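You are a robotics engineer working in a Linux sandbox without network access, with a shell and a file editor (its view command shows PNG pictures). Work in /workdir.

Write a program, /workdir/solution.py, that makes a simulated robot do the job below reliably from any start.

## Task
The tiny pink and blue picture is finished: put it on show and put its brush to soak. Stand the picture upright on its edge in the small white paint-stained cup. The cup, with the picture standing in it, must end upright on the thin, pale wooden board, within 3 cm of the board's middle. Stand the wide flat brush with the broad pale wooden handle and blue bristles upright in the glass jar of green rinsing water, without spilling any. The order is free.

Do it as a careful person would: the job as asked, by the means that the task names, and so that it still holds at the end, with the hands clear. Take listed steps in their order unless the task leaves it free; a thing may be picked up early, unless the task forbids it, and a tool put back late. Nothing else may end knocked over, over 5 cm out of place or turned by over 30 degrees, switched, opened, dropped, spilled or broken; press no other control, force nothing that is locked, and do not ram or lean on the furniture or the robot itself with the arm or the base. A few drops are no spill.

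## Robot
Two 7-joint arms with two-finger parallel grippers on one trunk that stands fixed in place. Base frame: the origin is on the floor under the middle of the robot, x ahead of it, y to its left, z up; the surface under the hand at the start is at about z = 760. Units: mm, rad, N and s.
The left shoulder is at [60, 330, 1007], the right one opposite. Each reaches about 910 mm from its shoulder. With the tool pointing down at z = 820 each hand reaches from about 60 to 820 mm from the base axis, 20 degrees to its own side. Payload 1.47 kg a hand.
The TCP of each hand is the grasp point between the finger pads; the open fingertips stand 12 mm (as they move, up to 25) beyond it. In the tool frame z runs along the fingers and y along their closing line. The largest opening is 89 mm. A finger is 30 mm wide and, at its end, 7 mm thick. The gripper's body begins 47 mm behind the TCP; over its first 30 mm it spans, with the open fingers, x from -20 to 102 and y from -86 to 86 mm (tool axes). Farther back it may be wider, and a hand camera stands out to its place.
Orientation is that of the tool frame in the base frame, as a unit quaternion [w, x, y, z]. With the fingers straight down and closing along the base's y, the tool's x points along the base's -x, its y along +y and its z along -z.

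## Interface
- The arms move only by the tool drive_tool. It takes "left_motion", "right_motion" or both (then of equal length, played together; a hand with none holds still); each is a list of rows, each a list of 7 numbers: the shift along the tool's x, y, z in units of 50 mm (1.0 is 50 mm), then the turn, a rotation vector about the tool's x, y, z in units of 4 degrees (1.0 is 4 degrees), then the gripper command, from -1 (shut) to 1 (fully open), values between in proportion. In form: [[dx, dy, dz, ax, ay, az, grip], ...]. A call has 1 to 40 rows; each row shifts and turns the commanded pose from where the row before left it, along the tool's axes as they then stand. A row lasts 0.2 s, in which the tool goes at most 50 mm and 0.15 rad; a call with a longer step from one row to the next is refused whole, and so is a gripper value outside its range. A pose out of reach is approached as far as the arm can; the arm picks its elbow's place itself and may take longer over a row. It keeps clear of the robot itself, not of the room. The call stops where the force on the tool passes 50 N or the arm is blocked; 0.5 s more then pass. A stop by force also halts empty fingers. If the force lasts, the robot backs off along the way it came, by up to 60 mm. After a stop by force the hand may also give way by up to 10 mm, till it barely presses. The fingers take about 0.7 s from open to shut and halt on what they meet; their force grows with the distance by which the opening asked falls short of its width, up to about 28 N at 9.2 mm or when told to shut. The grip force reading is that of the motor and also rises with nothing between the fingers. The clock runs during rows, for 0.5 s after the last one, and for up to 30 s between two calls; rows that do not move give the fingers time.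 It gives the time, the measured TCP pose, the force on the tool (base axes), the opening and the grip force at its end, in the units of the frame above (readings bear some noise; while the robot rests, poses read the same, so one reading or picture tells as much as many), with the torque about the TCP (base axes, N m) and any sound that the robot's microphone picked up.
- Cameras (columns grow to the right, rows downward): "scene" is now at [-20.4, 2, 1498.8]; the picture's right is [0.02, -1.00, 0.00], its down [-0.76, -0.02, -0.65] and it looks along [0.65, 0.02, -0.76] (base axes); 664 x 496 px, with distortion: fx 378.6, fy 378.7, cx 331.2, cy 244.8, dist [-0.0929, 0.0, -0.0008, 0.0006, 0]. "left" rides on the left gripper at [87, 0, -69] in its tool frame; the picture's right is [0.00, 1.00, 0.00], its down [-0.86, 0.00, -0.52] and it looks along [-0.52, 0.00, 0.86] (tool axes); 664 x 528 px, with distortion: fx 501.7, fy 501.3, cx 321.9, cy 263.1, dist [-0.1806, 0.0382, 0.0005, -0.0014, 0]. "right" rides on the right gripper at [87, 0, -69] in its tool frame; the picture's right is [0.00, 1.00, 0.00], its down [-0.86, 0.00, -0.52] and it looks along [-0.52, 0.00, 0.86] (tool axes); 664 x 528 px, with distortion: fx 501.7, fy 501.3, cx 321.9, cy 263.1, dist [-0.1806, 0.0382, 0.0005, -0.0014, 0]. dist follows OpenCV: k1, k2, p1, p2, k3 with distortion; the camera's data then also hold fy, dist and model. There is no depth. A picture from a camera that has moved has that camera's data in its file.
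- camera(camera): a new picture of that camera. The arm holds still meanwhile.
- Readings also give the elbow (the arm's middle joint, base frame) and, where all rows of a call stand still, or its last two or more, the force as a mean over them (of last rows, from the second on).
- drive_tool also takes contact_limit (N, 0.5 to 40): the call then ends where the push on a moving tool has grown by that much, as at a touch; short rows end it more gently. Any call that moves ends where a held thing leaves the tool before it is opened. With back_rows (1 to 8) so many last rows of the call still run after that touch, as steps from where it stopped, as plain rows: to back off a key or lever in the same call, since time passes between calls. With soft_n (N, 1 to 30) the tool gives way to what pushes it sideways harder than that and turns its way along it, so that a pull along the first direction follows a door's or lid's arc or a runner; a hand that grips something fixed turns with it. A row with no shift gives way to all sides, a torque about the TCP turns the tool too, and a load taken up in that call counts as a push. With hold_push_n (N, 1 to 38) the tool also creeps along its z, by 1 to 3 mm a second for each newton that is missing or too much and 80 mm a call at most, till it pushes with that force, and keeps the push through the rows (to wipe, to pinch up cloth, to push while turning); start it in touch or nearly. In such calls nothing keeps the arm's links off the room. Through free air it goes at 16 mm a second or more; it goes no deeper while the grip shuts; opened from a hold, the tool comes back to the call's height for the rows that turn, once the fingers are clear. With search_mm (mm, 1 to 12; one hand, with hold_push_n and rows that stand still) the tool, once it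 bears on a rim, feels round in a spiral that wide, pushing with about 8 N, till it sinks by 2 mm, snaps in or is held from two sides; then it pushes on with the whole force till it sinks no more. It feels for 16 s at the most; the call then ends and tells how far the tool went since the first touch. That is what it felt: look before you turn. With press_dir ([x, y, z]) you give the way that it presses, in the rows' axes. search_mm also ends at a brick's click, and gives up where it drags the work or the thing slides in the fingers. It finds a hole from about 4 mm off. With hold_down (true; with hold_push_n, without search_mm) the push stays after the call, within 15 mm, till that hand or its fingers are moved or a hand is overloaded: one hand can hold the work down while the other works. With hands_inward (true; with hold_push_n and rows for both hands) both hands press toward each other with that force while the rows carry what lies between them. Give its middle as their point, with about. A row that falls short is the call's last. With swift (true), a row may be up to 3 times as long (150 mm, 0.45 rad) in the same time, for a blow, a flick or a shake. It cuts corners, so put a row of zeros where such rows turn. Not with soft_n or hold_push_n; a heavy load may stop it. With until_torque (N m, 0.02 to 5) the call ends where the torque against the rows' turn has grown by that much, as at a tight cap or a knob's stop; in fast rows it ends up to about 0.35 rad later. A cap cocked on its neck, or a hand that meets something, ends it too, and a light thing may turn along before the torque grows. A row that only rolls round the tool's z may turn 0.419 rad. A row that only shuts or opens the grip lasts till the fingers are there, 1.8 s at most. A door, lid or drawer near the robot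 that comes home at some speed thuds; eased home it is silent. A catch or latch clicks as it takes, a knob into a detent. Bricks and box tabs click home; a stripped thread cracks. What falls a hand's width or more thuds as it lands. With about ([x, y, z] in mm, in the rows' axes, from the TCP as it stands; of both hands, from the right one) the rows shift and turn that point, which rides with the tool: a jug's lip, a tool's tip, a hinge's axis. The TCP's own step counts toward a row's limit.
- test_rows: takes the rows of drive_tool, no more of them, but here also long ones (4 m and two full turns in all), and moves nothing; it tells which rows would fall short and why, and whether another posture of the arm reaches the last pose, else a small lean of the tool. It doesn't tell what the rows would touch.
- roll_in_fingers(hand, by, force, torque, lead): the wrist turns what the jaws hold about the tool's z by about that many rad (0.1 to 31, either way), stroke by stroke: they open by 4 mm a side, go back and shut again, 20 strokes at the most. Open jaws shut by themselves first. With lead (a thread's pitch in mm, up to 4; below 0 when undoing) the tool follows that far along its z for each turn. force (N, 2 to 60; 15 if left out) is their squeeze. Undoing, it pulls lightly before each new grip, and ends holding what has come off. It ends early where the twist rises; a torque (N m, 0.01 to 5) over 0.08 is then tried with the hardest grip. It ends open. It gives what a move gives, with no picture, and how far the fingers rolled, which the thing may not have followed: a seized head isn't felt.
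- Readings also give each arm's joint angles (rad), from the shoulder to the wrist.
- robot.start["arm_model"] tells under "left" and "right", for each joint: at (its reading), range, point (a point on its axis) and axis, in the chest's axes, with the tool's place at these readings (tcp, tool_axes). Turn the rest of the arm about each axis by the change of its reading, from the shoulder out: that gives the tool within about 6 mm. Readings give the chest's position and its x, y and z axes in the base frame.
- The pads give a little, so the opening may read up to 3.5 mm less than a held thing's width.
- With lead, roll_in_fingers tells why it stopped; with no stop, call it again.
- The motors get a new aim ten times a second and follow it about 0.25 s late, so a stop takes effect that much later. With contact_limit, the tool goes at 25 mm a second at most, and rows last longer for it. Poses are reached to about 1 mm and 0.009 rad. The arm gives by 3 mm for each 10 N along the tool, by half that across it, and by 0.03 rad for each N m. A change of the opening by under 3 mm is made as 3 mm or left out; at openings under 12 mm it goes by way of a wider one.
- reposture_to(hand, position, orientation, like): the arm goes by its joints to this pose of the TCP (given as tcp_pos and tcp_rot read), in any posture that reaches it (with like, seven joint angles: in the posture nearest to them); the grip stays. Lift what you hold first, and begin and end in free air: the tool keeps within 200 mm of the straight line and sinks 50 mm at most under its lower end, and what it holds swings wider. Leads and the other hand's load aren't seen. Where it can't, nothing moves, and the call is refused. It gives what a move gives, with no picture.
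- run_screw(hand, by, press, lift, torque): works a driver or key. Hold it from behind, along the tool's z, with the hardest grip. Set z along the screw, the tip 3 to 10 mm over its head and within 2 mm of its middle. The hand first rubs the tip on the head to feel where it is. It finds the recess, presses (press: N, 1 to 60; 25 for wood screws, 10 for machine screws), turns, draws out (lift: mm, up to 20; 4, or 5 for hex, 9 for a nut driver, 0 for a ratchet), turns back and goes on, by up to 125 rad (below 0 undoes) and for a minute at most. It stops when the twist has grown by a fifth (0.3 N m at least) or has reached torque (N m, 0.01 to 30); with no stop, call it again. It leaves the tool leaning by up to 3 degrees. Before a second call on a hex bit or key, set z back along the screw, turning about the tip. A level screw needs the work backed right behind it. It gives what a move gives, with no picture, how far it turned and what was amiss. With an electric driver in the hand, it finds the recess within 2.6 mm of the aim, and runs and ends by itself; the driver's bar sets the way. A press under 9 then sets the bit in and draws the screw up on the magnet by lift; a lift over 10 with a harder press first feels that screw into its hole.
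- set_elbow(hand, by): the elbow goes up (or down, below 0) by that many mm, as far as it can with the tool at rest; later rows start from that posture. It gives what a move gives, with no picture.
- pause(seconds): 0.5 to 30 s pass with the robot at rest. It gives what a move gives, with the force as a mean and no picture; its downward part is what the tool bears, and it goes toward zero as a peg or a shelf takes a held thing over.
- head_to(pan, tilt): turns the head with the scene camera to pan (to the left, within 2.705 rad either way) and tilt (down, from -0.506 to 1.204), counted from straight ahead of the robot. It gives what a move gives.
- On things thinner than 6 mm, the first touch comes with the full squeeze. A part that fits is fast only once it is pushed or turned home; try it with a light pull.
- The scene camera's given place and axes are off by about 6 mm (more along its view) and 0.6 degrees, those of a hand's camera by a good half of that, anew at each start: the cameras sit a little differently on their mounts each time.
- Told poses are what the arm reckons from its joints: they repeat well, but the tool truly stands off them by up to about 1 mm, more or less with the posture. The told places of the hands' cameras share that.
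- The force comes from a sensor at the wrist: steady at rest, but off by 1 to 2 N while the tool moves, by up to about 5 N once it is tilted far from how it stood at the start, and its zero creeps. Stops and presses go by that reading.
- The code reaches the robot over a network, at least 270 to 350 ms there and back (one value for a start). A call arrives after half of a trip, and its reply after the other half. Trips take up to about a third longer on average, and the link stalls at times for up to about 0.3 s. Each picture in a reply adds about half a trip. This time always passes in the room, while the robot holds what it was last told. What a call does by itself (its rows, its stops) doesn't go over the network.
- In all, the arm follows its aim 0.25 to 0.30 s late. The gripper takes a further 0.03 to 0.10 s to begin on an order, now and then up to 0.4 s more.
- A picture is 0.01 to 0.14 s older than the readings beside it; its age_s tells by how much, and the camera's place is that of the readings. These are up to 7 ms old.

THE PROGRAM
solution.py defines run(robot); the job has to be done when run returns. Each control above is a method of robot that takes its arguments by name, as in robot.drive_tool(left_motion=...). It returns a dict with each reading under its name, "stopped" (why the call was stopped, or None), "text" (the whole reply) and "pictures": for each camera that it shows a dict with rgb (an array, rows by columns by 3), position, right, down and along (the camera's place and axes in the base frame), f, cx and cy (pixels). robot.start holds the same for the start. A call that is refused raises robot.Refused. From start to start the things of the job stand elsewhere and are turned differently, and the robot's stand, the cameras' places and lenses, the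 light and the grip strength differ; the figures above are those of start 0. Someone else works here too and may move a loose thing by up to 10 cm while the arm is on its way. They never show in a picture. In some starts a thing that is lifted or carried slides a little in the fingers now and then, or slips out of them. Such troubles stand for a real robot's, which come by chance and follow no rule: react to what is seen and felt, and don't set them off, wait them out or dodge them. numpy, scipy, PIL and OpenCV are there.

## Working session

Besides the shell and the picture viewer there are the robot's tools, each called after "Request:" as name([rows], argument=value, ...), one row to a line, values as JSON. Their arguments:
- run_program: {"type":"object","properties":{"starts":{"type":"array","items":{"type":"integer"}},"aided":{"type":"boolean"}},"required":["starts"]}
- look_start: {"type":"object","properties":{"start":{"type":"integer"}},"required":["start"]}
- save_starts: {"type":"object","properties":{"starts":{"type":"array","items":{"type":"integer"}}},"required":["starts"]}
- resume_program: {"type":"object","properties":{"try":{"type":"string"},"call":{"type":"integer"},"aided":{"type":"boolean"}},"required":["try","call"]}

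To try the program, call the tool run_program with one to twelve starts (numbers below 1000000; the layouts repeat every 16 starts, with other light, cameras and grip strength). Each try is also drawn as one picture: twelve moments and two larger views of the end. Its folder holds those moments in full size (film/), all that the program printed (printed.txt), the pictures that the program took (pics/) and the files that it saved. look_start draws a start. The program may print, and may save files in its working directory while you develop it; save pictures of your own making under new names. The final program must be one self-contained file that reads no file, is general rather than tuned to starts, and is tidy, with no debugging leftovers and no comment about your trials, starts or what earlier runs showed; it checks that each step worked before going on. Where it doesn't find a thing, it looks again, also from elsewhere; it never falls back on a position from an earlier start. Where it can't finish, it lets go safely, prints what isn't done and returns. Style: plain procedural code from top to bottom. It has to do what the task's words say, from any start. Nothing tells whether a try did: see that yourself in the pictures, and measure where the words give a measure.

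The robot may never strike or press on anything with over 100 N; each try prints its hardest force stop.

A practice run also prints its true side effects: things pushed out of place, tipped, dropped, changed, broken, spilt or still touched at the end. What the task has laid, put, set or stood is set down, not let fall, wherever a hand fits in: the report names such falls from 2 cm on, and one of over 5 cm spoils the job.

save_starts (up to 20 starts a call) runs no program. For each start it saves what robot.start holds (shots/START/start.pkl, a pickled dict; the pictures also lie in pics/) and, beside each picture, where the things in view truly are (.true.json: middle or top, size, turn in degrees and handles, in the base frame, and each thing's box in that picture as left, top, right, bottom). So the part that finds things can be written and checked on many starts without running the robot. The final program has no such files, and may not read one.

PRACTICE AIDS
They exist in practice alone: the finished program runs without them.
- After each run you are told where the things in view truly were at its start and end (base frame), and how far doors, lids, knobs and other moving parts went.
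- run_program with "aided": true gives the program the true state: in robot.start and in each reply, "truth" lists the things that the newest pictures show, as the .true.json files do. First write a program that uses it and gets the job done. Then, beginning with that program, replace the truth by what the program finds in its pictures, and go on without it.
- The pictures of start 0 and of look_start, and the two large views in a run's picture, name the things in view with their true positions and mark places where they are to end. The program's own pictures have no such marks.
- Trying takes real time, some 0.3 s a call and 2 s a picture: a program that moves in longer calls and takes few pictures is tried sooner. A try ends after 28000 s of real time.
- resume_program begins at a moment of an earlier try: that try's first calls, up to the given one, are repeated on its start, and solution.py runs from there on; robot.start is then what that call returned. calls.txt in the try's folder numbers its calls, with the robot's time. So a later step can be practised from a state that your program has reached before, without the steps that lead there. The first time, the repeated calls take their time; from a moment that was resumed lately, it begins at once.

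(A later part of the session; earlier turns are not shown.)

Request:
run_program(starts=[106,107,108,109,110,111,112,113,114,115,116,117], aided=true)

```text
start 106: the program ran to its end; ended at 330 s after 143 calls; force stops 0; side effects: none; picture: runs/023_start106/film.png
truly, at the start (base frame, mm): acrylic picture tile middle [401.0, 131.0, 762.0], turned 28.0 degrees; white mixing cup middle [368.0, 23.0, 790.0], turned 118.0 degrees; birch plaque middle [263.0, 217.0, 764.0], turned -104.0 degrees; flat wash brush middle [367.0, -86.0, 763.0], turned 1.0 degrees; rinsing jar middle [546.0, 187.0, 812.0], turned 77.0 degrees; slate bottle cap middle [612.0, -184.0, 857.0], turned -110.0 degrees; green yarn loop middle [485.0, -154.0, 765.0]; crumpled paper wad middle [447.0, -226.0, 780.0], turned -90.0 degrees; rust bottle cap middle [662.0, -139.0, 857.0], turned -170.0 degrees; paint palette middle [314.0, -221.0, 765.0], turned -86.0 degrees; slate paint bottle middle [612.0, -184.0, 821.0], turned -110.0 degrees; navy bottle cap middle [625.0, -251.0, 857.0], turned -50.0 degrees; grey crochet hook middle [514.0, -203.0, 763.0], turned 101.0 degrees; blue pencil middle [506.0, -213.0, 763.0], turned 98.0 degrees; frosted mixing slab middle [320.0, 380.0, 763.0], turned -95.0 degrees; teal filbert brush middle [409.0, -282.0, 766.0], turned 25.0 degrees
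truly, at the end (base frame, mm): acrylic picture tile middle [260.0, 216.0, 808.0], turned 60.0 degrees; white mixing cup middle [260.0, 217.0, 799.0], turned 133.0 degrees; birch plaque middle [263.0, 217.0, 764.0], turned -104.0 degrees; flat wash brush middle [523.0, 193.0, 838.0], turned -16.0 degrees; rinsing jar middle [546.0, 187.0, 812.0], turned 77.0 degrees; unfinished landscape painting middle [305.0, -525.0, 766.0], turned -93.0 degrees; small test panel middle [285.0, -650.0, 762.0], turned -98.0 degrees; frosted mixing slab middle [320.0, 380.0, 763.0], turned -95.0 degrees; yellow yarn scrap middle [420.0, -402.0, 776.0]; grey mixing plate middle [345.0, -385.0, 760.0], turned -90.0 degrees; cream liner brush middle [324.0, -349.0, 764.0], turned 32.0 degrees; red lead box middle [422.0, -409.0, 767.0], turned -143.0 degrees; green yarn ball middle [473.0, -432.0, 783.0]; blue flat brush middle [295.0, -340.0, 771.0], turned 24.0 degrees; birch spotter brush middle [317.0, -335.0, 765.0], turned 26.0 degrees; sponge middle [470.0, 430.0, 776.0]
truly, parts that move: water mister trigger turns from 0 (shut) to 20 (open) degrees: -0 at the start, -0 to -0 on the way, -0 at the end
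Done: the picture stands in the cup on the board, and the brush in the jar.

start 107: the program ran to its end; ended at 529 s after 232 calls; force stops 0; side effects: none; picture: runs/023_start107/film.png
truly, at the start (base frame, mm): acrylic picture tile middle [345.0, -81.0, 762.0], turned -150.0 degrees; white mixing cup middle [461.0, -176.0, 790.0], turned -30.0 degrees; birch plaque middle [558.0, -13.0, 764.0], turned 76.0 degrees; flat wash brush middle [247.0, -140.0, 763.0], turned -81.0 degrees; rinsing jar middle [598.0, 153.0, 812.0], turned -115.0 degrees; water mister trigger middle [700.0, 171.0, 940.0], turned to -0.0 degrees (shut 0.0, open 20.0); frosted mixing slab middle [320.0, 280.0, 763.0], turned -95.0 degrees; water mister middle [700.0, 140.0, 872.0], turned -90.0 degrees; slate bottle cap middle [612.0, -284.0, 857.0], turned -110.0 degrees; paint palette middle [314.0, -321.0, 765.0], turned -86.0 degrees; crumpled paper wad middle [447.0, -326.0, 780.0], turned -90.0 degrees; sponge middle [470.0, 330.0, 776.0]; green yarn loop middle [485.0, -254.0, 765.0]; purple flat brush middle [678.0, -87.0, 838.0], turned -167.0 degrees
truly, at the end (base frame, mm): acrylic picture tile middle [560.0, -15.0, 808.0], turned -58.0 degrees; white mixing cup middle [560.0, -14.0, 799.0], turned -18.0 degrees; birch plaque middle [558.0, -13.0, 764.0], turned 76.0 degrees; flat wash brush middle [576.0, 162.0, 838.0], turned -14.0 degrees; rinsing jar middle [598.0, 153.0, 812.0], turned -115.0 degrees; blue flat brush middle [295.0, -440.0, 771.0], turned 24.0 degrees; cream liner brush middle [324.0, -449.0, 764.0], turned 32.0 degrees; grey mixing plate middle [345.0, -485.0, 760.0], turned -90.0 degrees; birch spotter brush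 middle [317.0, -435.0, 765.0], turned 26.0 degrees; amber round brush middle [305.0, -431.0, 764.0], turned 26.0 degrees; black rigger brush middle [304.0, -417.0, 769.0], turned 19.0 degrees; yellow yarn scrap middle [420.0, -502.0, 776.0]; black long brush middle [288.0, -424.0, 763.0], turned 19.0 degrees; unfinished landscape painting middle [305.0, -625.0, 766.0], turned -93.0 degrees; slate blue brush middle [302.0, -409.0, 763.0], turned 14.0 degrees; silver shader brush middle [276.0, -406.0, 764.0], turned 12.0 degrees
truly, parts that move: water mister trigger turns from 0 (shut) to 20 (open) degrees: -0 at the start, -0 to -0 on the way, -0 at the end
Setback: the tile has slipped in the right hand
Setback: the tile has slipped in the right hand
Setback: the left hand did not get to [ 400.   74. 1008.]
Setback: the brush has been moved
Setback: the brush has slipped in the left hand
Done: the picture stands in the cup on the board, and the brush in the jar.

start 108: the program ran to its end; ended at 351 s after 142 calls; force stops 0; side effects: none; picture: runs/023_start108/film.png
truly, at the start (base frame, mm): acrylic picture tile middle [302.0, 151.0, 762.0], turned -11.0 degrees; white mixing cup middle [480.0, 21.0, 790.0], turned 152.0 degrees; birch plaque middle [631.0, 213.0, 764.0], turned 53.0 degrees; flat wash brush middle [400.0, -52.0, 763.0], turned 89.0 degrees; rinsing jar middle [598.0, 10.0, 812.0], turned -99.0 degrees; frosted mixing slab middle [370.0, 380.0, 763.0], turned -95.0 degrees; paint palette middle [364.0, -221.0, 765.0], turned -86.0 degrees; slate bottle cap middle [662.0, -184.0, 857.0], turned -110.0 degrees; crumpled paper wad middle [497.0, -226.0, 780.0], turned -90.0 degrees; green yarn loop middle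 [535.0, -154.0, 765.0]
truly, at the end (base frame, mm): acrylic picture tile middle [632.0, 213.0, 808.0], turned -102.0 degrees; white mixing cup middle [631.0, 213.0, 799.0], turned 176.0 degrees; birch plaque middle [631.0, 213.0, 764.0], turned 53.0 degrees; flat wash brush middle [578.0, 22.0, 838.0], turned -31.0 degrees; rinsing jar middle [598.0, 10.0, 812.0], turned -99.0 degrees; unfinished landscape painting middle [355.0, -525.0, 766.0], turned -93.0 degrees; small test panel middle [335.0, -650.0, 762.0], turned -98.0 degrees; frosted mixing slab middle [370.0, 380.0, 763.0], turned -95.0 degrees; cream liner brush middle [374.0, -349.0, 764.0], turned 32.0 degrees; grey mixing plate middle [395.0, -385.0, 760.0], turned -90.0 degrees; blue flat brush middle [345.0, -340.0, 771.0], turned 24.0 degrees; birch spotter brush middle [367.0, -335.0, 765.0], turned 26.0 degrees; yellow yarn scrap middle [470.0, -402.0, 776.0]; amber round brush middle [355.0, -332.0, 764.0], turned 26.0 degrees; black rigger brush middle [354.0, -317.0, 769.0], turned 19.0 degrees; black long brush middle [338.0, -324.0, 763.0], turned 19.0 degrees
truly, parts that move: water mister trigger turns from 0 (shut) to 20 (open) degrees: -0 at the start, -0 to -0 on the way, -0 at the end
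Done: the picture stands in the cup on the board, and the brush in the jar.

start 109: the program ran to its end; ended at 348 s after 152 calls; force stops 0; side effects: none; picture: runs/023_start109/film.png
truly, at the start (base frame, mm): acrylic picture tile middle [254.0, 119.0, 762.0], turned 20.0 degrees; white mixing cup middle [402.0, 89.0, 790.0], turned -117.0 degrees; birch plaque middle [500.0, 249.0, 764.0], turned 36.0 degrees; flat wash brush middle [348.0, -123.0, 763.0], turned -151.0 degrees; rinsing jar middle [566.0, -77.0, 812.0], turned -109.0 degrees; water mister trigger middle [700.0, 221.0, 940.0], turned to -0.0 degrees (shut 0.0, open 20.0); frosted mixing slab middle [320.0, 330.0, 763.0], turned -95.0 degrees; slate bottle cap middle [612.0, -234.0, 857.0], turned -110.0 degrees; rust bottle cap middle [662.0, -189.0, 857.0], turned -170.0 degrees; green yarn loop middle [485.0, -204.0, 765.0]; sponge middle [470.0, 380.0, 776.0]; crumpled paper wad middle [447.0, -276.0, 780.0], turned -90.0 degrees
truly, at the end (base frame, mm): acrylic picture tile middle [500.0, 246.0, 808.0], turned -100.0 degrees; white mixing cup middle [501.0, 247.0, 799.0], turned -91.0 degrees; birch plaque middle [500.0, 249.0, 764.0], turned 36.0 degrees; flat wash brush middle [546.0, -90.0, 838.0], turned 26.0 degrees; rinsing jar middle [566.0, -77.0, 812.0], turned -109.0 degrees; unfinished landscape painting middle [305.0, -575.0, 766.0], turned -93.0 degrees; grey mixing plate middle [345.0, -435.0, 760.0], turned -90.0 degrees; cream liner brush middle [324.0, -399.0, 764.0], turned 32.0 degrees; yellow yarn scrap middle [420.0, -452.0, 776.0]; blue flat brush middle [295.0, -390.0, 771.0], turned 24.0 degrees; birch spotter brush middle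 [317.0, -385.0, 765.0], turned 26.0 degrees; red lead box middle [422.0, -459.0, 767.0], turned -143.0 degrees; amber round brush middle [305.0, -382.0, 764.0], turned 26.0 degrees; black rigger brush middle [304.0, -367.0, 769.0], turned 19.0 degrees; black long brush middle [288.0, -374.0, 763.0], turned 19.0 degrees; green yarn ball middle [473.0, -482.0, 783.0]
truly, parts that move: water mister trigger turns from 0 (shut) to 20 (open) degrees: -0 at the start, -0 to -0 on the way, -0 at the end
Done: the picture stands in the cup on the board, and the brush in the jar.

start 110: the program ran to its end; ended at 345 s after 155 calls; force stops 0; side effects: none; picture: runs/023_start110/film.png
truly, at the start (base frame, mm): acrylic picture tile middle [233.0, -11.0, 762.0], turned -15.0 degrees; white mixing cup middle [450.0, 127.0, 790.0], turned 116.0 degrees; birch plaque middle [385.0, -76.0, 764.0], turned 104.0 degrees; flat wash brush middle [365.0, -179.0, 763.0], turned 7.0 degrees; rinsing jar middle [571.0, 106.0, 812.0], turned -152.0 degrees; slate bottle cap middle [612.0, -234.0, 857.0], turned -110.0 degrees; crumpled paper wad middle [447.0, -276.0, 780.0], turned -90.0 degrees; green yarn loop middle [485.0, -204.0, 765.0]; rust bottle cap middle [662.0, -189.0, 857.0], turned -170.0 degrees; paint palette middle [314.0, -271.0, 765.0], turned -86.0 degrees; water mister trigger middle [700.0, 221.0, 940.0], turned to -0.0 degrees (shut 0.0, open 20.0); navy bottle cap middle [625.0, -301.0, 857.0], turned -50.0 degrees; slate paint bottle middle [612.0, -234.0, 821.0], turned -110.0 degrees; frosted mixing slab middle [320.0, 330.0, 763.0], turned -95.0 degrees; grey crochet hook middle [514.0, -253.0, 763.0], turned 101.0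 degrees; blue pencil middle [506.0, -263.0, 763.0], turned 98.0 degrees
truly, at the end (base frame, mm): acrylic picture tile middle [385.0, -74.0, 808.0], turned -52.0 degrees; white mixing cup middle [385.0, -75.0, 799.0], turned 93.0 degrees; birch plaque middle [385.0, -76.0, 764.0], turned 104.0 degrees; flat wash brush middle [550.0, 116.0, 838.0], turned -23.0 degrees; rinsing jar middle [571.0, 106.0, 812.0], turned -152.0 degrees; unfinished landscape painting middle [305.0, -575.0, 766.0], turned -93.0 degrees; grey mixing plate middle [345.0, -435.0, 760.0], turned -90.0 degrees; cream liner brush middle [324.0, -399.0, 764.0], turned 32.0 degrees; yellow yarn scrap middle [420.0, -452.0, 776.0]; blue flat brush middle [295.0, -390.0, 771.0], turned 24.0 degrees; birch spotter brush middle [317.0, -385.0, 765.0], turned 26.0 degrees; red lead box middle [423.0, -459.0, 767.0], turned -143.0 degrees; amber round brush middle [305.0, -381.0, 764.0], turned 26.0 degrees; black rigger brush middle [304.0, -367.0, 769.0], turned 19.0 degrees; black long brush middle [288.0, -374.0, 763.0], turned 19.0 degrees; green yarn ball middle [473.0, -482.0, 783.0]
truly, parts that move: water mister trigger turns from 0 (shut) to 20 (open) degrees: -0 at the start, -0 to -0 on the way, -0 at the end
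Setback: the brush has been moved
Done: the picture stands in the cup on the board, and the brush in the jar.

start 111: the program ran to its end; ended at 476 s after 225 calls; force stops 0; side effects: none; picture: runs/023_start111/film.png
truly, at the start (base frame, mm): acrylic picture tile middle [340.0, -19.0, 762.0], turned -155.0 degrees; white mixing cup middle [543.0, -68.0, 790.0], turned 121.0 degrees; birch plaque middle [371.0, 168.0, 764.0], turned 58.0 degrees; flat wash brush middle [433.0, -21.0, 763.0], turned -107.0 degrees; rinsing jar middle [566.0, 152.0, 812.0], turned -130.0 degrees; crumpled paper wad middle [447.0, -276.0, 780.0], turned -90.0 degrees; slate bottle cap middle [612.0, -234.0, 857.0], turned -110.0 degrees; paint palette middle [314.0, -271.0, 765.0], turned -86.0 degrees; green yarn loop middle [485.0, -204.0, 765.0]; teal filbert brush middle [409.0, -332.0, 766.0], turned 25.0 degrees; blue pencil middle [506.0, -263.0, 763.0], turned 98.0 degrees; grey crochet hook middle [514.0, -253.0, 763.0], turned 101.0 degrees; slate paint bottle middle [612.0, -234.0, 821.0], turned -110.0 degrees; rust bottle cap middle [662.0, -189.0, 857.0], turned -170.0 degrees; navy bottle cap middle [625.0, -301.0, 857.0], turned -50.0 degrees; green round brush middle [313.0, -338.0, 763.0], turned 4.0 degrees
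truly, at the end (base frame, mm): acrylic picture tile middle [372.0, 169.0, 808.0], turned -117.0 degrees; white mixing cup middle [371.0, 169.0, 799.0], turned 134.0 degrees; birch plaque middle [371.0, 168.0, 764.0], turned 58.0 degrees; flat wash brush middle [544.0, 160.0, 838.0], turned -19.0 degrees; rinsing jar middle [566.0, 152.0, 812.0], turned -130.0 degrees; unfinished landscape painting middle [305.0, -575.0, 766.0], turned -93.0 degrees; grey mixing plate middle [345.0, -435.0, 760.0], turned -90.0 degrees; cream liner brush middle [324.0, -399.0, 764.0], turned 32.0 degrees; yellow yarn scrap middle [420.0, -452.0, 776.0]; blue flat brush middle [295.0, -390.0, 771.0], turned 24.0 degrees; birch spotter brush middle [317.0, -385.0, 765.0], turned 26.0 degrees; red lead box middle [422.0, -459.0, 767.0], turned -143.0 degrees; amber round brush middle [305.0, -382.0, 764.0], turned 26.0 degrees; black rigger brush middle [304.0, -367.0, 769.0], turned 19.0 degrees; green yarn ball middle [473.0, -482.0, 783.0]; black long brush middle [288.0, -374.0, 763.0], turned 19.0 degrees
truly, parts that move: water mister trigger turns from 0 (shut) to 20 (open) degrees: -0 at the start, -0 to -0 on the way, -0 at the end
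Setback: the right hand did not get hold of the tile
Done: the picture stands in the cup on the board, and the brush in the jar.

start 112: the program ran to its end; ended at 403 s after 176 calls; force stops 0; side effects: none; picture: runs/023_start112/film.png
truly, at the start (base frame, mm): acrylic picture tile middle [385.0, 21.0, 762.0], turned -163.0 degrees; white mixing cup middle [533.0, 79.0, 790.0], turned -37.0 degrees; birch plaque middle [403.0, 150.0, 764.0], turned -84.0 degrees; flat wash brush middle [509.0, -88.0, 763.0], turned -78.0 degrees; rinsing jar middle [653.0, 124.0, 812.0], turned 60.0 degrees; frosted mixing slab middle [370.0, 330.0, 763.0], turned -95.0 degrees; sponge middle [520.0, 380.0, 776.0]; water mister trigger middle [750.0, 221.0, 940.0], turned to -0.0 degrees (shut 0.0, open 20.0); water mister middle [750.0, 190.0, 872.0], turned -90.0 degrees; kitchen roll middle [740.0, 380.0, 875.0], turned -90.0 degrees; paint palette middle [364.0, -271.0, 765.0], turned -86.0 degrees; crumpled paper wad middle [497.0, -276.0, 780.0], turned -90.0 degrees; green yarn loop middle [535.0, -204.0, 765.0]; slate bottle cap middle [662.0, -234.0, 857.0], turned -110.0 degrees
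truly, at the end (base frame, mm): acrylic picture tile middle [404.0, 151.0, 808.0], turned 63.0 degrees; white mixing cup middle [403.0, 151.0, 799.0], turned -37.0 degrees; birch plaque middle [403.0, 150.0, 764.0], turned -84.0 degrees; flat wash brush middle [631.0, 131.0, 838.0], turned -18.0 degrees; rinsing jar middle [653.0, 124.0, 812.0], turned 60.0 degrees; unfinished landscape painting middle [355.0, -575.0, 766.0], turned -93.0 degrees; cream liner brush middle [374.0, -399.0, 764.0], turned 32.0 degrees; blue flat brush middle [345.0, -390.0, 771.0], turned 24.0 degrees; grey mixing plate middle [395.0, -435.0, 760.0], turned -90.0 degrees; birch spotter brush middle [367.0, -385.0, 765.0], turned 26.0 degrees; amber round brush middle [355.0, -382.0, 764.0], turned 26.0 degrees; black rigger brush middle [354.0, -367.0, 769.0], turned 19.0 degrees; black long brush middle [338.0, -374.0, 763.0], turned 19.0 degrees; silver shader brush middle [326.0, -357.0, 764.0], turned 12.0 degrees; yellow yarn scrap middle [470.0, -452.0, 776.0]; slate blue brush middle [352.0, -360.0, 763.0], turned 14.0 degrees
truly, parts that move: water mister trigger turns from 0 (shut) to 20 (open) degrees: -0 at the start, -0 to -0 on the way, -0 at the end
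Setback: the tile has slipped in the right hand
Setback: the tile has slipped in the right hand
Done: the picture stands in the cup on the board, and the brush in the jar.

start 113: the program ran to its end; ended at 359 s after 148 calls; force stops 0; side effects: none; picture: runs/023_start113/film.png
truly, at the start (base frame, mm): acrylic picture tile middle [367.0, 37.0, 762.0], turned -53.0 degrees; white mixing cup middle [478.0, -18.0, 790.0], turned -77.0 degrees; birch plaque middle [523.0, 242.0, 764.0], turned 107.0 degrees; flat wash brush middle [280.0, -86.0, 763.0], turned 172.0 degrees; rinsing jar middle [524.0, 92.0, 812.0], turned -42.0 degrees; slate bottle cap middle [612.0, -184.0, 857.0], turned -110.0 degrees; crumpled paper wad middle [447.0, -226.0, 780.0], turned -90.0 degrees; green yarn loop middle [485.0, -154.0, 765.0]; paint palette middle [314.0, -221.0, 765.0], turned -86.0 degrees; rust bottle cap middle [662.0, -139.0, 857.0], turned -170.0 degrees; navy bottle cap middle [625.0, -251.0, 857.0], turned -50.0 degrees; slate paint bottle middle [612.0, -184.0, 821.0], turned -110.0 degrees; grey crochet hook middle [514.0, -203.0, 763.0], turned 101.0 degrees; blue pencil middle [506.0, -213.0, 763.0], turned 98.0 degrees; teal filbert brush middle [409.0, -282.0, 766.0], turned 25.0 degrees; green round brush middle [313.0, -288.0, 763.0], turned 4.0 degrees
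truly, at the end (base frame, mm): acrylic picture tile middle [521.0, 242.0, 808.0], turned -101.0 degrees; white mixing cup middle [523.0, 242.0, 799.0], turned -47.0 degrees; birch plaque middle [523.0, 242.0, 764.0], turned 107.0 degrees; flat wash brush middle [502.0, 101.0, 838.0], turned -29.0 degrees; rinsing jar middle [524.0, 92.0, 812.0], turned -42.0 degrees; unfinished landscape painting middle [305.0, -525.0, 766.0], turned -93.0 degrees; small test panel middle [285.0, -650.0, 762.0], turned -98.0 degrees; frosted mixing slab middle [320.0, 380.0, 763.0], turned -95.0 degrees; yellow yarn scrap middle [420.0, -402.0, 776.0]; grey mixing plate middle [345.0, -385.0, 760.0], turned -90.0 degrees; cream liner brush middle [324.0, -349.0, 764.0], turned 32.0 degrees; red lead box middle [422.0, -409.0, 767.0], turned -143.0 degrees; green yarn ball middle [473.0, -432.0, 783.0]; blue flat brush middle [295.0, -340.0, 771.0], turned 24.0 degrees; sponge middle [470.0, 430.0, 776.0]; birch spotter brush middle [317.0, -335.0, 765.0], turned 26.0 degrees
truly, parts that move: water mister trigger turns from 0 (shut) to 20 (open) degrees: -0 at the start, -0 to -0 on the way, -0 at the end
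Done: the picture stands in the cup on the board, and the brush in the jar.

start 114: the program ran to its end; ended at 328 s after 144 calls; force stops 0; side effects: none; picture: runs/023_start114/film.png
truly, at the start (base frame, mm): acrylic picture tile middle [324.0, 23.0, 762.0], turned 59.0 degrees; white mixing cup middle [413.0, -18.0, 790.0], turned -5.0 degrees; birch plaque middle [462.0, 242.0, 764.0], turned -176.0 degrees; flat wash brush middle [352.0, -87.0, 763.0], turned -10.0 degrees; rinsing jar middle [540.0, 51.0, 812.0], turned 67.0 degrees; slate bottle cap middle [612.0, -184.0, 857.0], turned -110.0 degrees; crumpled paper wad middle [447.0, -226.0, 780.0], turned -90.0 degrees; green yarn loop middle [485.0, -154.0, 765.0]; paint palette middle [314.0, -221.0, 765.0], turned -86.0 degrees; rust bottle cap middle [662.0, -139.0, 857.0], turned -170.0 degrees; navy bottle cap middle [625.0, -251.0, 857.0], turned -50.0 degrees; slate paint bottle middle [612.0, -184.0, 821.0], turned -110.0 degrees; grey crochet hook middle [514.0, -203.0, 763.0], turned 101.0 degrees; blue pencil middle [506.0, -213.0, 763.0], turned 98.0 degrees; teal filbert brush middle [409.0, -282.0, 766.0], turned 25.0 degrees; green round brush middle [313.0, -288.0, 763.0], turned 4.0 degrees
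truly, at the end (base frame, mm): acrylic picture tile middle [461.0, 242.0, 808.0], turned 78.0 degrees; white mixing cup middle [461.0, 242.0, 799.0], turned 27.0 degrees; birch plaque middle [462.0, 242.0, 764.0], turned -176.0 degrees; flat wash brush middle [519.0, 62.0, 838.0], turned -30.0 degrees; rinsing jar middle [540.0, 51.0, 812.0], turned 67.0 degrees; unfinished landscape painting middle [305.0, -525.0, 766.0], turned -93.0 degrees; small test panel middle [285.0, -650.0, 762.0], turned -98.0 degrees; frosted mixing slab middle [320.0, 380.0, 763.0], turned -95.0 degrees; grey mixing plate middle [345.0, -385.0, 760.0], turned -90.0 degrees; yellow yarn scrap middle [420.0, -402.0, 776.0]; cream liner brush middle [324.0, -349.0, 764.0], turned 32.0 degrees; red lead box middle [423.0, -409.0, 767.0], turned -143.0 degrees; green yarn ball middle [473.0, -432.0, 783.0]; blue flat brush middle [295.0, -340.0, 771.0], turned 24.0 degrees; birch spotter brush middle [317.0, -335.0, 765.0], turned 26.0 degrees; sponge middle [470.0, 430.0, 776.0]
truly, parts that move: water mister trigger turns from 0 (shut) to 20 (open) degrees: -0 at the start, -0 to -0 on the way, -0 at the end
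Done: the picture stands in the cup on the board, and the brush in the jar.

start 115: the program ran to its end; ended at 393 s after 162 calls; force stops 0; side effects: none; picture: runs/023_start115/film.png
truly, at the start (base frame, mm): acrylic picture tile middle [541.0, 18.0, 762.0], turned 90.0 degrees; white mixing cup middle [637.0, 50.0, 790.0], turned -63.0 degrees; birch plaque middle [437.0, -1.0, 764.0], turned 97.0 degrees; flat wash brush middle [489.0, -99.0, 763.0], turned 171.0 degrees; rinsing jar middle [535.0, 265.0, 812.0], turned 8.0 degrees; paint palette middle [364.0, -271.0, 765.0], turned -86.0 degrees; frosted mixing slab middle [370.0, 330.0, 763.0], turned -95.0 degrees; crumpled paper wad middle [497.0, -276.0, 780.0], turned -90.0 degrees; green yarn loop middle [535.0, -204.0, 765.0]; sponge middle [520.0, 380.0, 776.0]; slate bottle cap middle [662.0, -234.0, 857.0], turned -110.0 degrees; green round brush middle [363.0, -338.0, 763.0], turned 4.0 degrees; teal filbert brush middle [459.0, -332.0, 766.0], turned 25.0 degrees; blue pencil middle [556.0, -263.0, 763.0], turned 98.0 degrees; grey crochet hook middle [564.0, -253.0, 763.0], turned 101.0 degrees; water mister trigger middle [750.0, 221.0, 940.0], turned to -0.0 degrees (shut 0.0, open 20.0)
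truly, at the end (base frame, mm): acrylic picture tile middle [440.0, -2.0, 808.0], turned -49.0 degrees; white mixing cup middle [439.0, -1.0, 799.0], turned -78.0 degrees; birch plaque middle [437.0, -1.0, 764.0], turned 97.0 degrees; flat wash brush middle [511.0, 267.0, 838.0], turned -7.0 degrees; rinsing jar middle [535.0, 265.0, 812.0], turned 8.0 degrees; unfinished landscape painting middle [355.0, -575.0, 766.0], turned -93.0 degrees; cream liner brush middle [374.0, -399.0, 764.0], turned 32.0 degrees; blue flat brush middle [345.0, -390.0, 771.0], turned 24.0 degrees; grey mixing plate middle [395.0, -435.0, 760.0], turned -90.0 degrees; birch spotter brush middle [367.0, -385.0, 765.0], turned 26.0 degrees; amber round brush middle [355.0, -382.0, 764.0], turned 26.0 degrees; black rigger brush middle [354.0, -367.0, 769.0], turned 19.0 degrees; black long brush middle [338.0, -374.0, 763.0], turned 19.0 degrees; yellow yarn scrap middle [470.0, -452.0, 776.0]; silver shader brush middle [326.0, -357.0, 764.0], turned 12.0 degrees; slate blue brush middle [352.0, -360.0, 763.0], turned 14.0 degrees
truly, parts that move: water mister trigger turns from 0 (shut) to 20 (open) degrees: -0 at the start, -0 to -0 on the way, -0 at the end; paint turntable turns from 0 (shut) to 360 (open) degrees: -0 at the start, -0 to -0 on the way, -0 at the end
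Setback: the left hand did not get hold of the tile
Done: the picture stands in the cup on the board, and the brush in the jar.

start 116: the program ran to its end; ended at 350 s after 145 calls; force stops 0; side effects: none; picture: runs/023_start116/film.png
truly, at the start (base frame, mm): acrylic picture tile middle [353.0, 96.0, 762.0], turned -124.0 degrees; white mixing cup middle [631.0, -64.0, 790.0], turned 97.0 degrees; birch plaque middle [517.0, 120.0, 764.0], turned -54.0 degrees; flat wash brush middle [361.0, -115.0, 763.0], turned 141.0 degrees; rinsing jar middle [500.0, -65.0, 812.0], turned -75.0 degrees; paint palette middle [414.0, -271.0, 765.0], turned -86.0 degrees; crumpled paper wad middle [547.0, -276.0, 780.0], turned -90.0 degrees; green round brush middle [413.0, -338.0, 763.0], turned 4.0 degrees; frosted mixing slab middle [420.0, 330.0, 763.0], turned -95.0 degrees; green yarn loop middle [585.0, -204.0, 765.0]; black detail brush middle [355.0, -351.0, 762.0], turned 8.0 degrees; silver shader brush middle [376.0, -357.0, 764.0], turned 12.0 degrees; slate blue brush middle [402.0, -360.0, 763.0], turned 14.0 degrees; black rigger brush middle [404.0, -367.0, 769.0], turned 19.0 degrees; teal filbert brush middle [509.0, -332.0, 766.0], turned 25.0 degrees; black long brush middle [388.0, -374.0, 763.0], turned 19.0 degrees
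truly, at the end (base frame, mm): acrylic picture tile middle [519.0, 124.0, 808.0], turned -115.0 degrees; white mixing cup middle [519.0, 124.0, 799.0], turned 116.0 degrees; birch plaque middle [517.0, 120.0, 764.0], turned -54.0 degrees; flat wash brush middle [483.0, -49.0, 838.0], turned -42.0 degrees; rinsing jar middle [500.0, -65.0, 812.0], turned -75.0 degrees; unfinished landscape painting middle [405.0, -575.0, 766.0], turned -93.0 degrees; blue flat brush middle [395.0, -390.0, 771.0], turned 24.0 degrees; cream liner brush middle [424.0, -399.0, 764.0], turned 32.0 degrees; birch spotter brush middle [417.0, -385.0, 765.0], turned 26.0 degrees; black long brush middle [388.0, -374.0, 763.0], turned 19.0 degrees; amber round brush middle [405.0, -382.0, 764.0], turned 26.0 degrees; black rigger brush middle [404.0, -367.0, 769.0], turned 19.0 degrees; grey mixing plate middle [445.0, -435.0, 760.0], turned -90.0 degrees; silver shader brush middle [376.0, -357.0, 764.0], turned 12.0 degrees; black detail brush middle [355.0, -351.0, 762.0], turned 8.0 degrees; slate blue brush middle [402.0, -360.0, 763.0], turned 14.0 degrees
truly, parts that move: water mister trigger turns from 0 (shut) to 20 (open) degrees: -0 at the start, -0 to -0 on the way, -0 at the end
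Done: the picture stands in the cup on the board, and the brush in the jar.

start 117: the program ran to its end; ended at 338 s after 145 calls; force stops 0; side effects: none; picture: runs/023_start117/film.png
truly, at the start (base frame, mm): acrylic picture tile middle [414.0, -27.0, 762.0], turned 155.0 degrees; white mixing cup middle [642.0, -74.0, 790.0], turned -51.0 degrees; birch plaque middle [530.0, 46.0, 764.0], turned 78.0 degrees; flat wash brush middle [409.0, -158.0, 763.0], turned -9.0 degrees; rinsing jar middle [666.0, 200.0, 812.0], turned -166.0 degrees; frosted mixing slab middle [420.0, 330.0, 763.0], turned -95.0 degrees; paint palette middle [414.0, -271.0, 765.0], turned -86.0 degrees; crumpled paper wad middle [547.0, -276.0, 780.0], turned -90.0 degrees; green round brush middle [413.0, -338.0, 763.0], turned 4.0 degrees; green yarn loop middle [585.0, -204.0, 765.0]; black detail brush middle [355.0, -351.0, 762.0], turned 8.0 degrees; silver shader brush middle [376.0, -356.0, 764.0], turned 12.0 degrees; sponge middle [570.0, 380.0, 776.0]; slate blue brush middle [402.0, -359.0, 763.0], turned 14.0 degrees; black rigger brush middle [404.0, -367.0, 769.0], turned 19.0 degrees
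truly, at the end (base frame, mm): acrylic picture tile middle [531.0, 47.0, 808.0], turned 59.0 degrees; white mixing cup middle [532.0, 46.0, 799.0], turned -36.0 degrees; birch plaque middle [530.0, 46.0, 764.0], turned 79.0 degrees; flat wash brush middle [643.0, 203.0, 838.0], turned -12.0 degrees; rinsing jar middle [666.0, 200.0, 812.0], turned -167.0 degrees; unfinished landscape painting middle [405.0, -575.0, 766.0], turned -93.0 degrees; blue flat brush middle [395.0, -390.0, 771.0], turned 24.0 degrees; cream liner brush middle [424.0, -399.0, 764.0], turned 32.0 degrees; birch spotter brush middle [417.0, -385.0, 765.0], turned 26.0 degrees; black long brush middle [388.0, -374.0, 763.0], turned 19.0 degrees; amber round brush middle [405.0, -381.0, 764.0], turned 26.0 degrees; black rigger brush middle [404.0, -367.0, 769.0], turned 19.0 degrees; grey mixing plate middle [445.0, -435.0, 760.0], turned -90.0 degrees; silver shader brush middle [376.0, -356.0, 764.0], turned 12.0 degrees; black detail brush middle [355.0, -351.0, 762.0], turned 8.0 degrees; slate blue brush middle [402.0, -359.0, 763.0], turned 14.0 degrees
truly, parts that move: water mister trigger turns from 0 (shut) to 20 (open) degrees: -0 at the start, -0 to -0 on the way, -0 at the end; paint turntable turns from 0 (shut) to 360 (open) degrees: -0 at the start, -0 to -0 on the way, -0 at the end
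Done: the picture stands in the cup on the board, and the brush in the jar.
```

```bash
cd /workdir/runs && grep -B12 -A14 'did not get to' 023_start107/log.txt | grep -v sfind | cut -c1-200; echo ======; grep -B12 -A3 'did not get hold' 023_start111/log.txt | grep -v sfind | cut -c1-170; echo =====; grep -B12 -A10 'did not get hold' 023_start115/log.txt | grep -v sfind | cut -c1-170
```

```text
91 221.4 pick_flat/move R [341.7, -18.4, 829.4] w 57.0 0.0 F [0.2, 0.6, -0.3] q7 -2.386 E [118.0, -288.0, 1296.0]  
92   PIC 29 right pick_flat/confirm
      find tile score 0.95 [353.3, -16.5, 764.2, 8] err [-0.7, -0.5, 0.2] 
93 224.4 pick_flat/feel R [341.9, -17.8, 796.1] w 57.0 0.1 F [0.3, 0.7, 0.1] q7 -2.286 E [148.0, -283.0, 1287.0]  
94 227.7 pick_flat/feel R [341.9, -18.4, 781.4] w 57.0 0.5 F [-0.2, 0.2, 0.3] q7 -2.244 E [161.0, -280.0, 1283.0] TOUCH 
95 228.8 pick_flat/move R [341.5, -18.6, 783.2] w 57.0 0.1 F [0.3, 0.3, -0.1] q7 -2.258 E [159.0, -280.0, 1283.0]  
96 230.9 pick_flat/grip/set_fingers R [341.8, -18.4, 784.4] w 40.9 28.0 F [0.3, 0.6, -0.3] q7 -2.26 E [158.0, -281.0, 1284.0]  
      plan_handover (array([341.38928987, -18.16096244, 764.21158669]),) [400.   0. 945.]
97 234.2 pick_flat/move R [341.4, -17.9, 955.5] w 40.9 26.7 F [0.3, 0.6, -0.9] q7 -2.557 E [40.0, -301.0, 1303.0]  
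98 243.1 hand_over/move R [398.1, -20.5, 945.5] w 40.9 26.8 F [-0.4, 0.9, -0.2] q7 1.103 E [33.0, -284.0, 1300.0]  
99 244.2 hand_over/move R [400.2, -20.2, 945.3] w 40.9 27.3 F [-0.3, 0.5, 0.2] q7 1.197 E [37.0, -285.0, 1300.0]  
100 247.9 hand_over/move L [399.8, 73.5, 1007.3] w 29.7 0.1 F [-0.2, 0.9, 0.9] q7 0.066 E [47.0, 440.0, 1283.0] stopped in row 12 (right hand): the held thing left the tool; the commanded pose is now 
!! Setback: the left hand did not get to [ 400.   74. 1008.]
101 248.9 survey/park L [392.8, 102.6, 1008.3] w 29.7 0.0 F [-0.4, 0.6, 0.6] q7 0.15 E [26.0, 448.0, 1278.0] stopped in row 1 (right hand): the held thing left the tool; the commanded pose is now the 
102 250.0 survey/park/rise R [399.6, -20.4, 955.1] w 0.0 19.8 F [-0.4, 0.9, 0.2] q7 1.22 E [30.0, -283.0, 1299.0]  
103 253.5 survey/park R [299.9, -520.5, 1019.8] w 0.0 19.9 F [0.3, 0.0, 0.1] q7 0.012 E [-38.0, -261.0, 1279.0]  
104   PIC 30 scene survey
      truth tile [398.0, 47.0, 762.0] tilt 180 yaw -129.0
105 255.3 survey/locate/close_look/rise L [392.8, 102.5, 1019.7] w 29.7 0.0 F [-0.5, 0.8, 0.8] q7 0.176 E [23.0, 449.0, 1278.0]  
106 259.2 survey/locate/close_look L [408.6, 42.0, 1019.8] w 29.7 0.1 F [0.0, 0.0, 0.3] q7 0.031 E [87.0, 320.0, 1303.0]  
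107   PIC 31 left survey/locate/close_look
      find tile score 0.88 [397.6, 46.5, 764.2, 104] err [-0.4, -0.5, 0.2] 
======
118 234.5 pick_flat/close_look R [319.0, -9.1, 954.3] w 56.8 0.1 F [-0.3, -0.6, 0.4] q7 -1.63 E [89.0, -351.0, 1302.0]  
119   PIC 47 right pick_flat/close_look
      find tile score 0.94 [340.3, -19.2, 764.4, 152] err [0.3, -0.2, 0.4] 
120 236.1 pick_flat/move R [329.5, -14.7, 924.4] w 56.8 0.1 F [-0.5, -0.9, 0.4] q7 -1.688 E [91.0, -337.0, 1303.0]  
121 238.0 pick_flat/move R [330.0, -14.2, 830.3] w 56.8 0.1 F [-0.1, -0.4, 0.3] q7 -1.819 E [95.0, -273.0, 1297.0]  
122   PIC 48 right pick_flat/confirm
      find tile score 0.61 [339.5, -19.3, 764.5, 152] err [-0.5, -0.3, 0.5] 
123 240.9 pick_flat/feel R [329.7, -13.5, 795.6] w 56.8 0.0 F [-0.2, -0.6, 0.4] q7 -1.936 E [94.0, -240.0, 1289.0]  
124 244.1 pick_flat/feel R [329.7, -13.2, 781.7] w 56.8 0.3 F [-0.2, -0.6, 0.9] q7 -1.976 E [95.0, -227.0, 1284.0] TOUCH 
125 245.1 pick_flat/move R [329.0, -13.7, 783.9] w 56.8 0.0 F [-0.3, -0.5, 0.5] q7 -1.958 E [95.0, -229.0, 1285.0]  
126 246.8 pick_flat/grip/set_fingers R [329.0, -13.9, 784.2] w 0.0 20.7 F [-0.2, -0.7, 0.4] q7 -1.957 E [95.0, -229.0, 1285.0]  
127 248.2 pick_flat/grip/set_fingers R [329.2, -13.8, 784.1] w 56.4 0.1 F [-0.3, -0.6, 0.4] q7 -1.96 E [95.0, -229.0, 1285.0]  
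!! Setback: the right hand did not get hold of the tile
128 250.8 survey/park/rise R [329.0, -12.7, 955.7] w 56.4 0.1 F [-0.4, -0.5, 0.3] q7 -1.655 E [93.0, -351.0, 1302.0]  
129 256.6 survey/park R [300.4, -520.0, 1022.8] w 56.4 0.0 F [-0.3, -0.5, 0.4] q7 0.44 E [-106.0, -392.0, 1246.0]  
130   PIC 49 scene survey
=====
58 149.8 pick_flat/close_look L [561.0, 33.9, 955.1] w 57.1 0.1 F [0.2, 0.5, 0.6] q7 1.302 E [216.0, 278.0, 1255.0]  
59   PIC 20 left pick_flat/close_look
      find tile score 0.52 [540.1, 17.8, 764.2, 38] err [-0.9, -0.2, 0.2] 
60 151.7 pick_flat/move L [530.0, 9.9, 925.2] w 57.1 0.1 F [-0.3, 0.1, -0.3] q7 1.379 E [207.0, 273.0, 1260.0]  
61 153.6 pick_flat/move L [531.6, 10.2, 830.0] w 57.1 0.0 F [-0.2, 0.2, 0.2] q7 1.417 E [236.0, 263.0, 1237.0]  
62   PIC 21 left pick_flat/confirm
      find tile score 0.75 [540.9, 18.5, 764.4, 37] err [-0.1, 0.5, 0.4] 
63 156.4 pick_flat/feel L [530.8, 11.5, 794.9] w 57.1 0.1 F [-0.1, 0.0, 0.3] q7 1.424 E [249.0, 258.0, 1226.0]  
64 159.9 pick_flat/feel L [531.6, 11.1, 781.0] w 57.1 0.1 F [0.1, 0.1, 0.7] q7 1.431 E [254.0, 255.0, 1220.0] TOUCH 
65 160.9 pick_flat/move L [531.5, 11.5, 783.3] w 57.1 0.1 F [0.0, 0.2, 0.1] q7 1.429 E [253.0, 256.0, 1221.0]  
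66 162.4 pick_flat/grip/set_fingers L [531.3, 11.7, 783.9] w 0.0 18.9 F [0.4, 0.0, 0.5] q7 1.429 E [253.0, 256.0, 1222.0]  
67 163.8 pick_flat/grip/set_fingers L [530.8, 11.9, 783.4] w 56.9 0.1 F [-0.2, 0.2, 0.1] q7 1.429 E [253.0, 256.0, 1222.0]  
!! Setback: the left hand did not get hold of the tile
68 166.6 survey/park/rise L [531.2, 11.8, 955.8] w 56.9 0.1 F [0.2, 0.0, -0.2] q7 1.344 E [200.0, 272.0, 1264.0]  
69 171.2 survey/park L [301.2, 520.3, 1019.3] w 56.9 0.0 F [-0.1, 0.2, 0.2] q7 0.19 E [-71.0, 311.0, 1274.0]  
70   PIC 22 scene survey
      truth tile [548.0, 104.0, 762.0] tilt 0 yaw 86.0
71 175.7 survey/locate/close_look L [561.6, 3.5, 1020.2] w 56.9 0.0 F [-0.3, 0.2, 0.1] q7 0.072 E [216.0, 253.0, 1249.0]  
72   PIC 23 left survey/locate/close_look
```

```bash
cd /workdir/dev && python summ.py 023 -s | cut -c1-230
```

```text
023_start106 | b0.203 w0.415 b0.199 w0.413 | [142/p41] DONE
023_start107 | b0.204 w0.408 b0.201 w0.412 | [61/p21] the tile has slipped in the right hand; [77/p25] the tile has slipped in the right hand; [92/p29] the left hand did not get to [ 400.   74. 1008.]; [156/p44] the brush has been
023_start108 | b0.209 w0.392 b0.208 w0.385 | [141/p41] DONE
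023_start109 | b0.229 w0.392 b0.222 w0.398 | [151/p44] DONE
023_start110 | b0.228 w0.422 b0.229 w0.419 | [103/p31] the brush has been moved; [154/p46] DONE
023_start111 | b0.221 w0.409 b0.218 w0.409 | [122/p48] the right hand did not get hold of the tile; [224/p74] DONE
023_start112 | b0.208 w0.405 b0.209 w0.4 | [61/p21] the tile has slipped in the right hand; [78/p25] the tile has slipped in the right hand; [175/p49] DONE
023_start113 | b0.233 w0.385 b0.225 w0.391 | [147/p44] DONE
023_start114 | b0.21 w0.407 b0.218 w0.404 | [143/p41] DONE
023_start115 | b0.217 w0.407 b0.212 w0.406 | [62/p21] the left hand did not get hold of the tile; [161/p46] DONE
023_start116 | b0.239 w0.094 b0.234 w0.095 | [144/p41] DONE
023_start117 | b0.25 w0.406 b0.248 w0.413 | [144/p42] DONE
('confirm/close_look', 'brush', 'true') 5 med 1.00 min [(0.86, '023_start107:44'), (1.0, '023_start107:43')] maxerr 2.5
('cup_on_board/close_look', 'board', 'true') 24 med 0.42 min [(0.31, '023_start110:42'), (0.34, '023_start107:59')] maxerr 1.9
('cup_on_board/close_look', 'cup', 'true') 24 med 0.66 min [(0.51, '023_start112:44'), (0.56, '023_start106:36')] maxerr 1.6
('locate/close_look', 'board', 'true') 13 med 1.00 min [(1.0, '023_start106:1'), (1.0, '023_start107:1')] maxerr 6.4
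('locate/close_look', 'brush', 'true') 13 med 0.97 min [(0.94, '023_start107:3'), (0.94, '023_start109:3')] maxerr 6.5
('locate/close_look', 'cup', '?') 5 med 0.00 min [(0.0, '023_start111:10'), (0.0, '023_start111:11')] maxerr 0.0
('locate/close_look', 'cup', 'false') 15 max [(0.2, '023_start111:3'), (0.2, '023_start111:5')]
('locate/close_look', 'cup', 'true') 12 med 0.80 min [(0.49, '023_start117:3'), (0.71, '023_start115:2')] maxerr 5.6
('locate/close_look', 'jar', 'true') 16 med 0.56 min [(0.3, '023_start109:40'), (0.32, '023_start109:34')] maxerr 3.6
('locate/close_look', 'tile', 'true') 21 med 0.76 min [(0.32, '023_start111:37'), (0.36, '023_start107:10')] maxerr 2.8
('locate/leads', 'cup', '?') 4 med 0.00 min [(0.0, '023_start111:14'), (0.0, '023_start111:15')] maxerr 0.0
('locate/leads', 'cup', 'false') 2 max [(0.12, '023_start111:16'), (0.12, '023_start111:23')]
('locate/leads', 'cup', 'true') 1 med 0.87 min [(0.87, '023_start111:28')] maxerr 5.5
('lower_into/close_look', 'cup', 'true') 12 med 0.64 min [(0.52, '023_start106:22'), (0.57, '023_start111:54')] maxerr 1.8
('lower_into/close_look', 'jar', 'true') 12 med 0.41 min [(0.34, '023_start107:52'), (0.37, '023_start106:30')] maxerr 2.5
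('lower_into/confirm', 'cup', 'true') 24 med 0.58 min [(0.35, '023_start110:24'), (0.38, '023_start116:24')] maxerr 2.0
('lower_into/confirm', 'jar', 'true') 24 med 0.51 min [(0.34, '023_start117:32'), (0.35, '023_start117:33')] maxerr 2.2
('move_cup/close_look', 'board', 'true') 12 med 1.00 min [(0.92, '023_start110:12'), (1.0, '023_start106:12')] maxerr 1.4
('move_cup/close_look', 'cup', 'true') 12 med 0.83 min [(0.7, '023_start116:13'), (0.75, '023_start112:13')] maxerr 1.6
('move_cup/confirm', 'board', 'true') 12 med 0.36 min [(0.29, '023_start111:42'), (0.3, '023_start110:15')] maxerr 1.4
('move_cup/confirm', 'cup', 'true') 12 med 0.74 min [(0.63, '023_start116:14'), (0.69, '023_start112:14')] maxerr 2.3
('pick_flat/close_look', 'brush', 'true') 15 med 1.00 min [(0.92, '023_start116:28'), (0.97, '023_start112:36')] maxerr 1.7
('pick_flat/close_look', 'tile', 'true') 19 med 0.81 min [(0.32, '023_start109:20'), (0.41, '023_start108:20')] maxerr 2.7
('pick_flat/confirm', 'brush', '?') 1 med 0.00 min [(0.0, '023_start111:61')] maxerr 0.0
('pick_flat/confirm', 'brush', 'true') 14 med 0.95 min [(0.25, '023_start115:34'), (0.53, '023_start107:42')] maxerr 11.2
('pick_flat/confirm', 'tile', 'true') 19 med 0.59 min [(0.38, '023_start109:21'), (0.44, '023_start108:21')] maxerr 2.9
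('scene', 'board', 'false') 9 max [(0.57, '023_start117:39'), (1.0, '023_start117:0')]
('scene', 'board', 'true') 109 med 0.55 min [(0.38, '023_start108:25'), (0.41, '023_start109:25')] maxerr 19.4
('scene', 'brush', 'false') 5 max [(1.0, '023_start117:28'), (1.0, '023_start117:3')]
('scene', 'brush', 'true') 65 med 1.00 min [(0.65, '023_start115:16'), (0.65, '023_start115:22')] maxerr 15.1
('scene', 'cup', 'false') 10 max [(0.52, '023_start109:19'), (0.89, '023_start117:2')]
('scene', 'cup', 'true') 108 med 0.38 min [(0.2, '023_start113:28'), (0.21, '023_start115:32')] maxerr 19.7
('scene', 'jar', '?') 4 med 0.00 min [(0.0, '023_start107:31'), (0.0, '023_start109:33')] maxerr 0.0
('scene', 'jar', 'false') 12 max [(0.93, '023_start117:17'), (0.98, '023_start117:20')]
('scene', 'jar', 'true') 102 med 0.66 min [(0.12, '023_start109:36'), (0.19, '023_start116:16')] maxerr 19.8
('scene', 'tile', '?') 2 med 0.00 min [(0.0, '023_start111:49'), (0.0, '023_start115:22')] maxerr 0.0
('scene', 'tile', 'true') 41 med 0.93 min [(0.59, '023_start115:16'), (0.62, '023_start115:19')] maxerr 20.0
('stands_inside', 'cup', 'true') 24 med 0.66 min [(0.52, '023_start112:34'), (0.55, '023_start112:47')] maxerr 1.9
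('stands_inside', 'jar', 'true') 24 med 0.31 min [(0.2, '023_start107:63'), (0.23, '023_start107:56')] maxerr 4.6
('survey/calibrate', 'board', 'true') 24 med 1.00 min [(0.67, '023_start117:6'), (0.93, '023_start110:7')] maxerr 6.0
('survey/calibrate', 'brush', 'true') 30 med 1.00 min [(0.73, '023_start116:7'), (0.78, '023_start116:8')] maxerr 8.0
('survey/calibrate', 'cup', 'true') 21 med 0.85 min [(0.69, '023_start109:9'), (0.71, '023_start106:8')] maxerr 5.6
```

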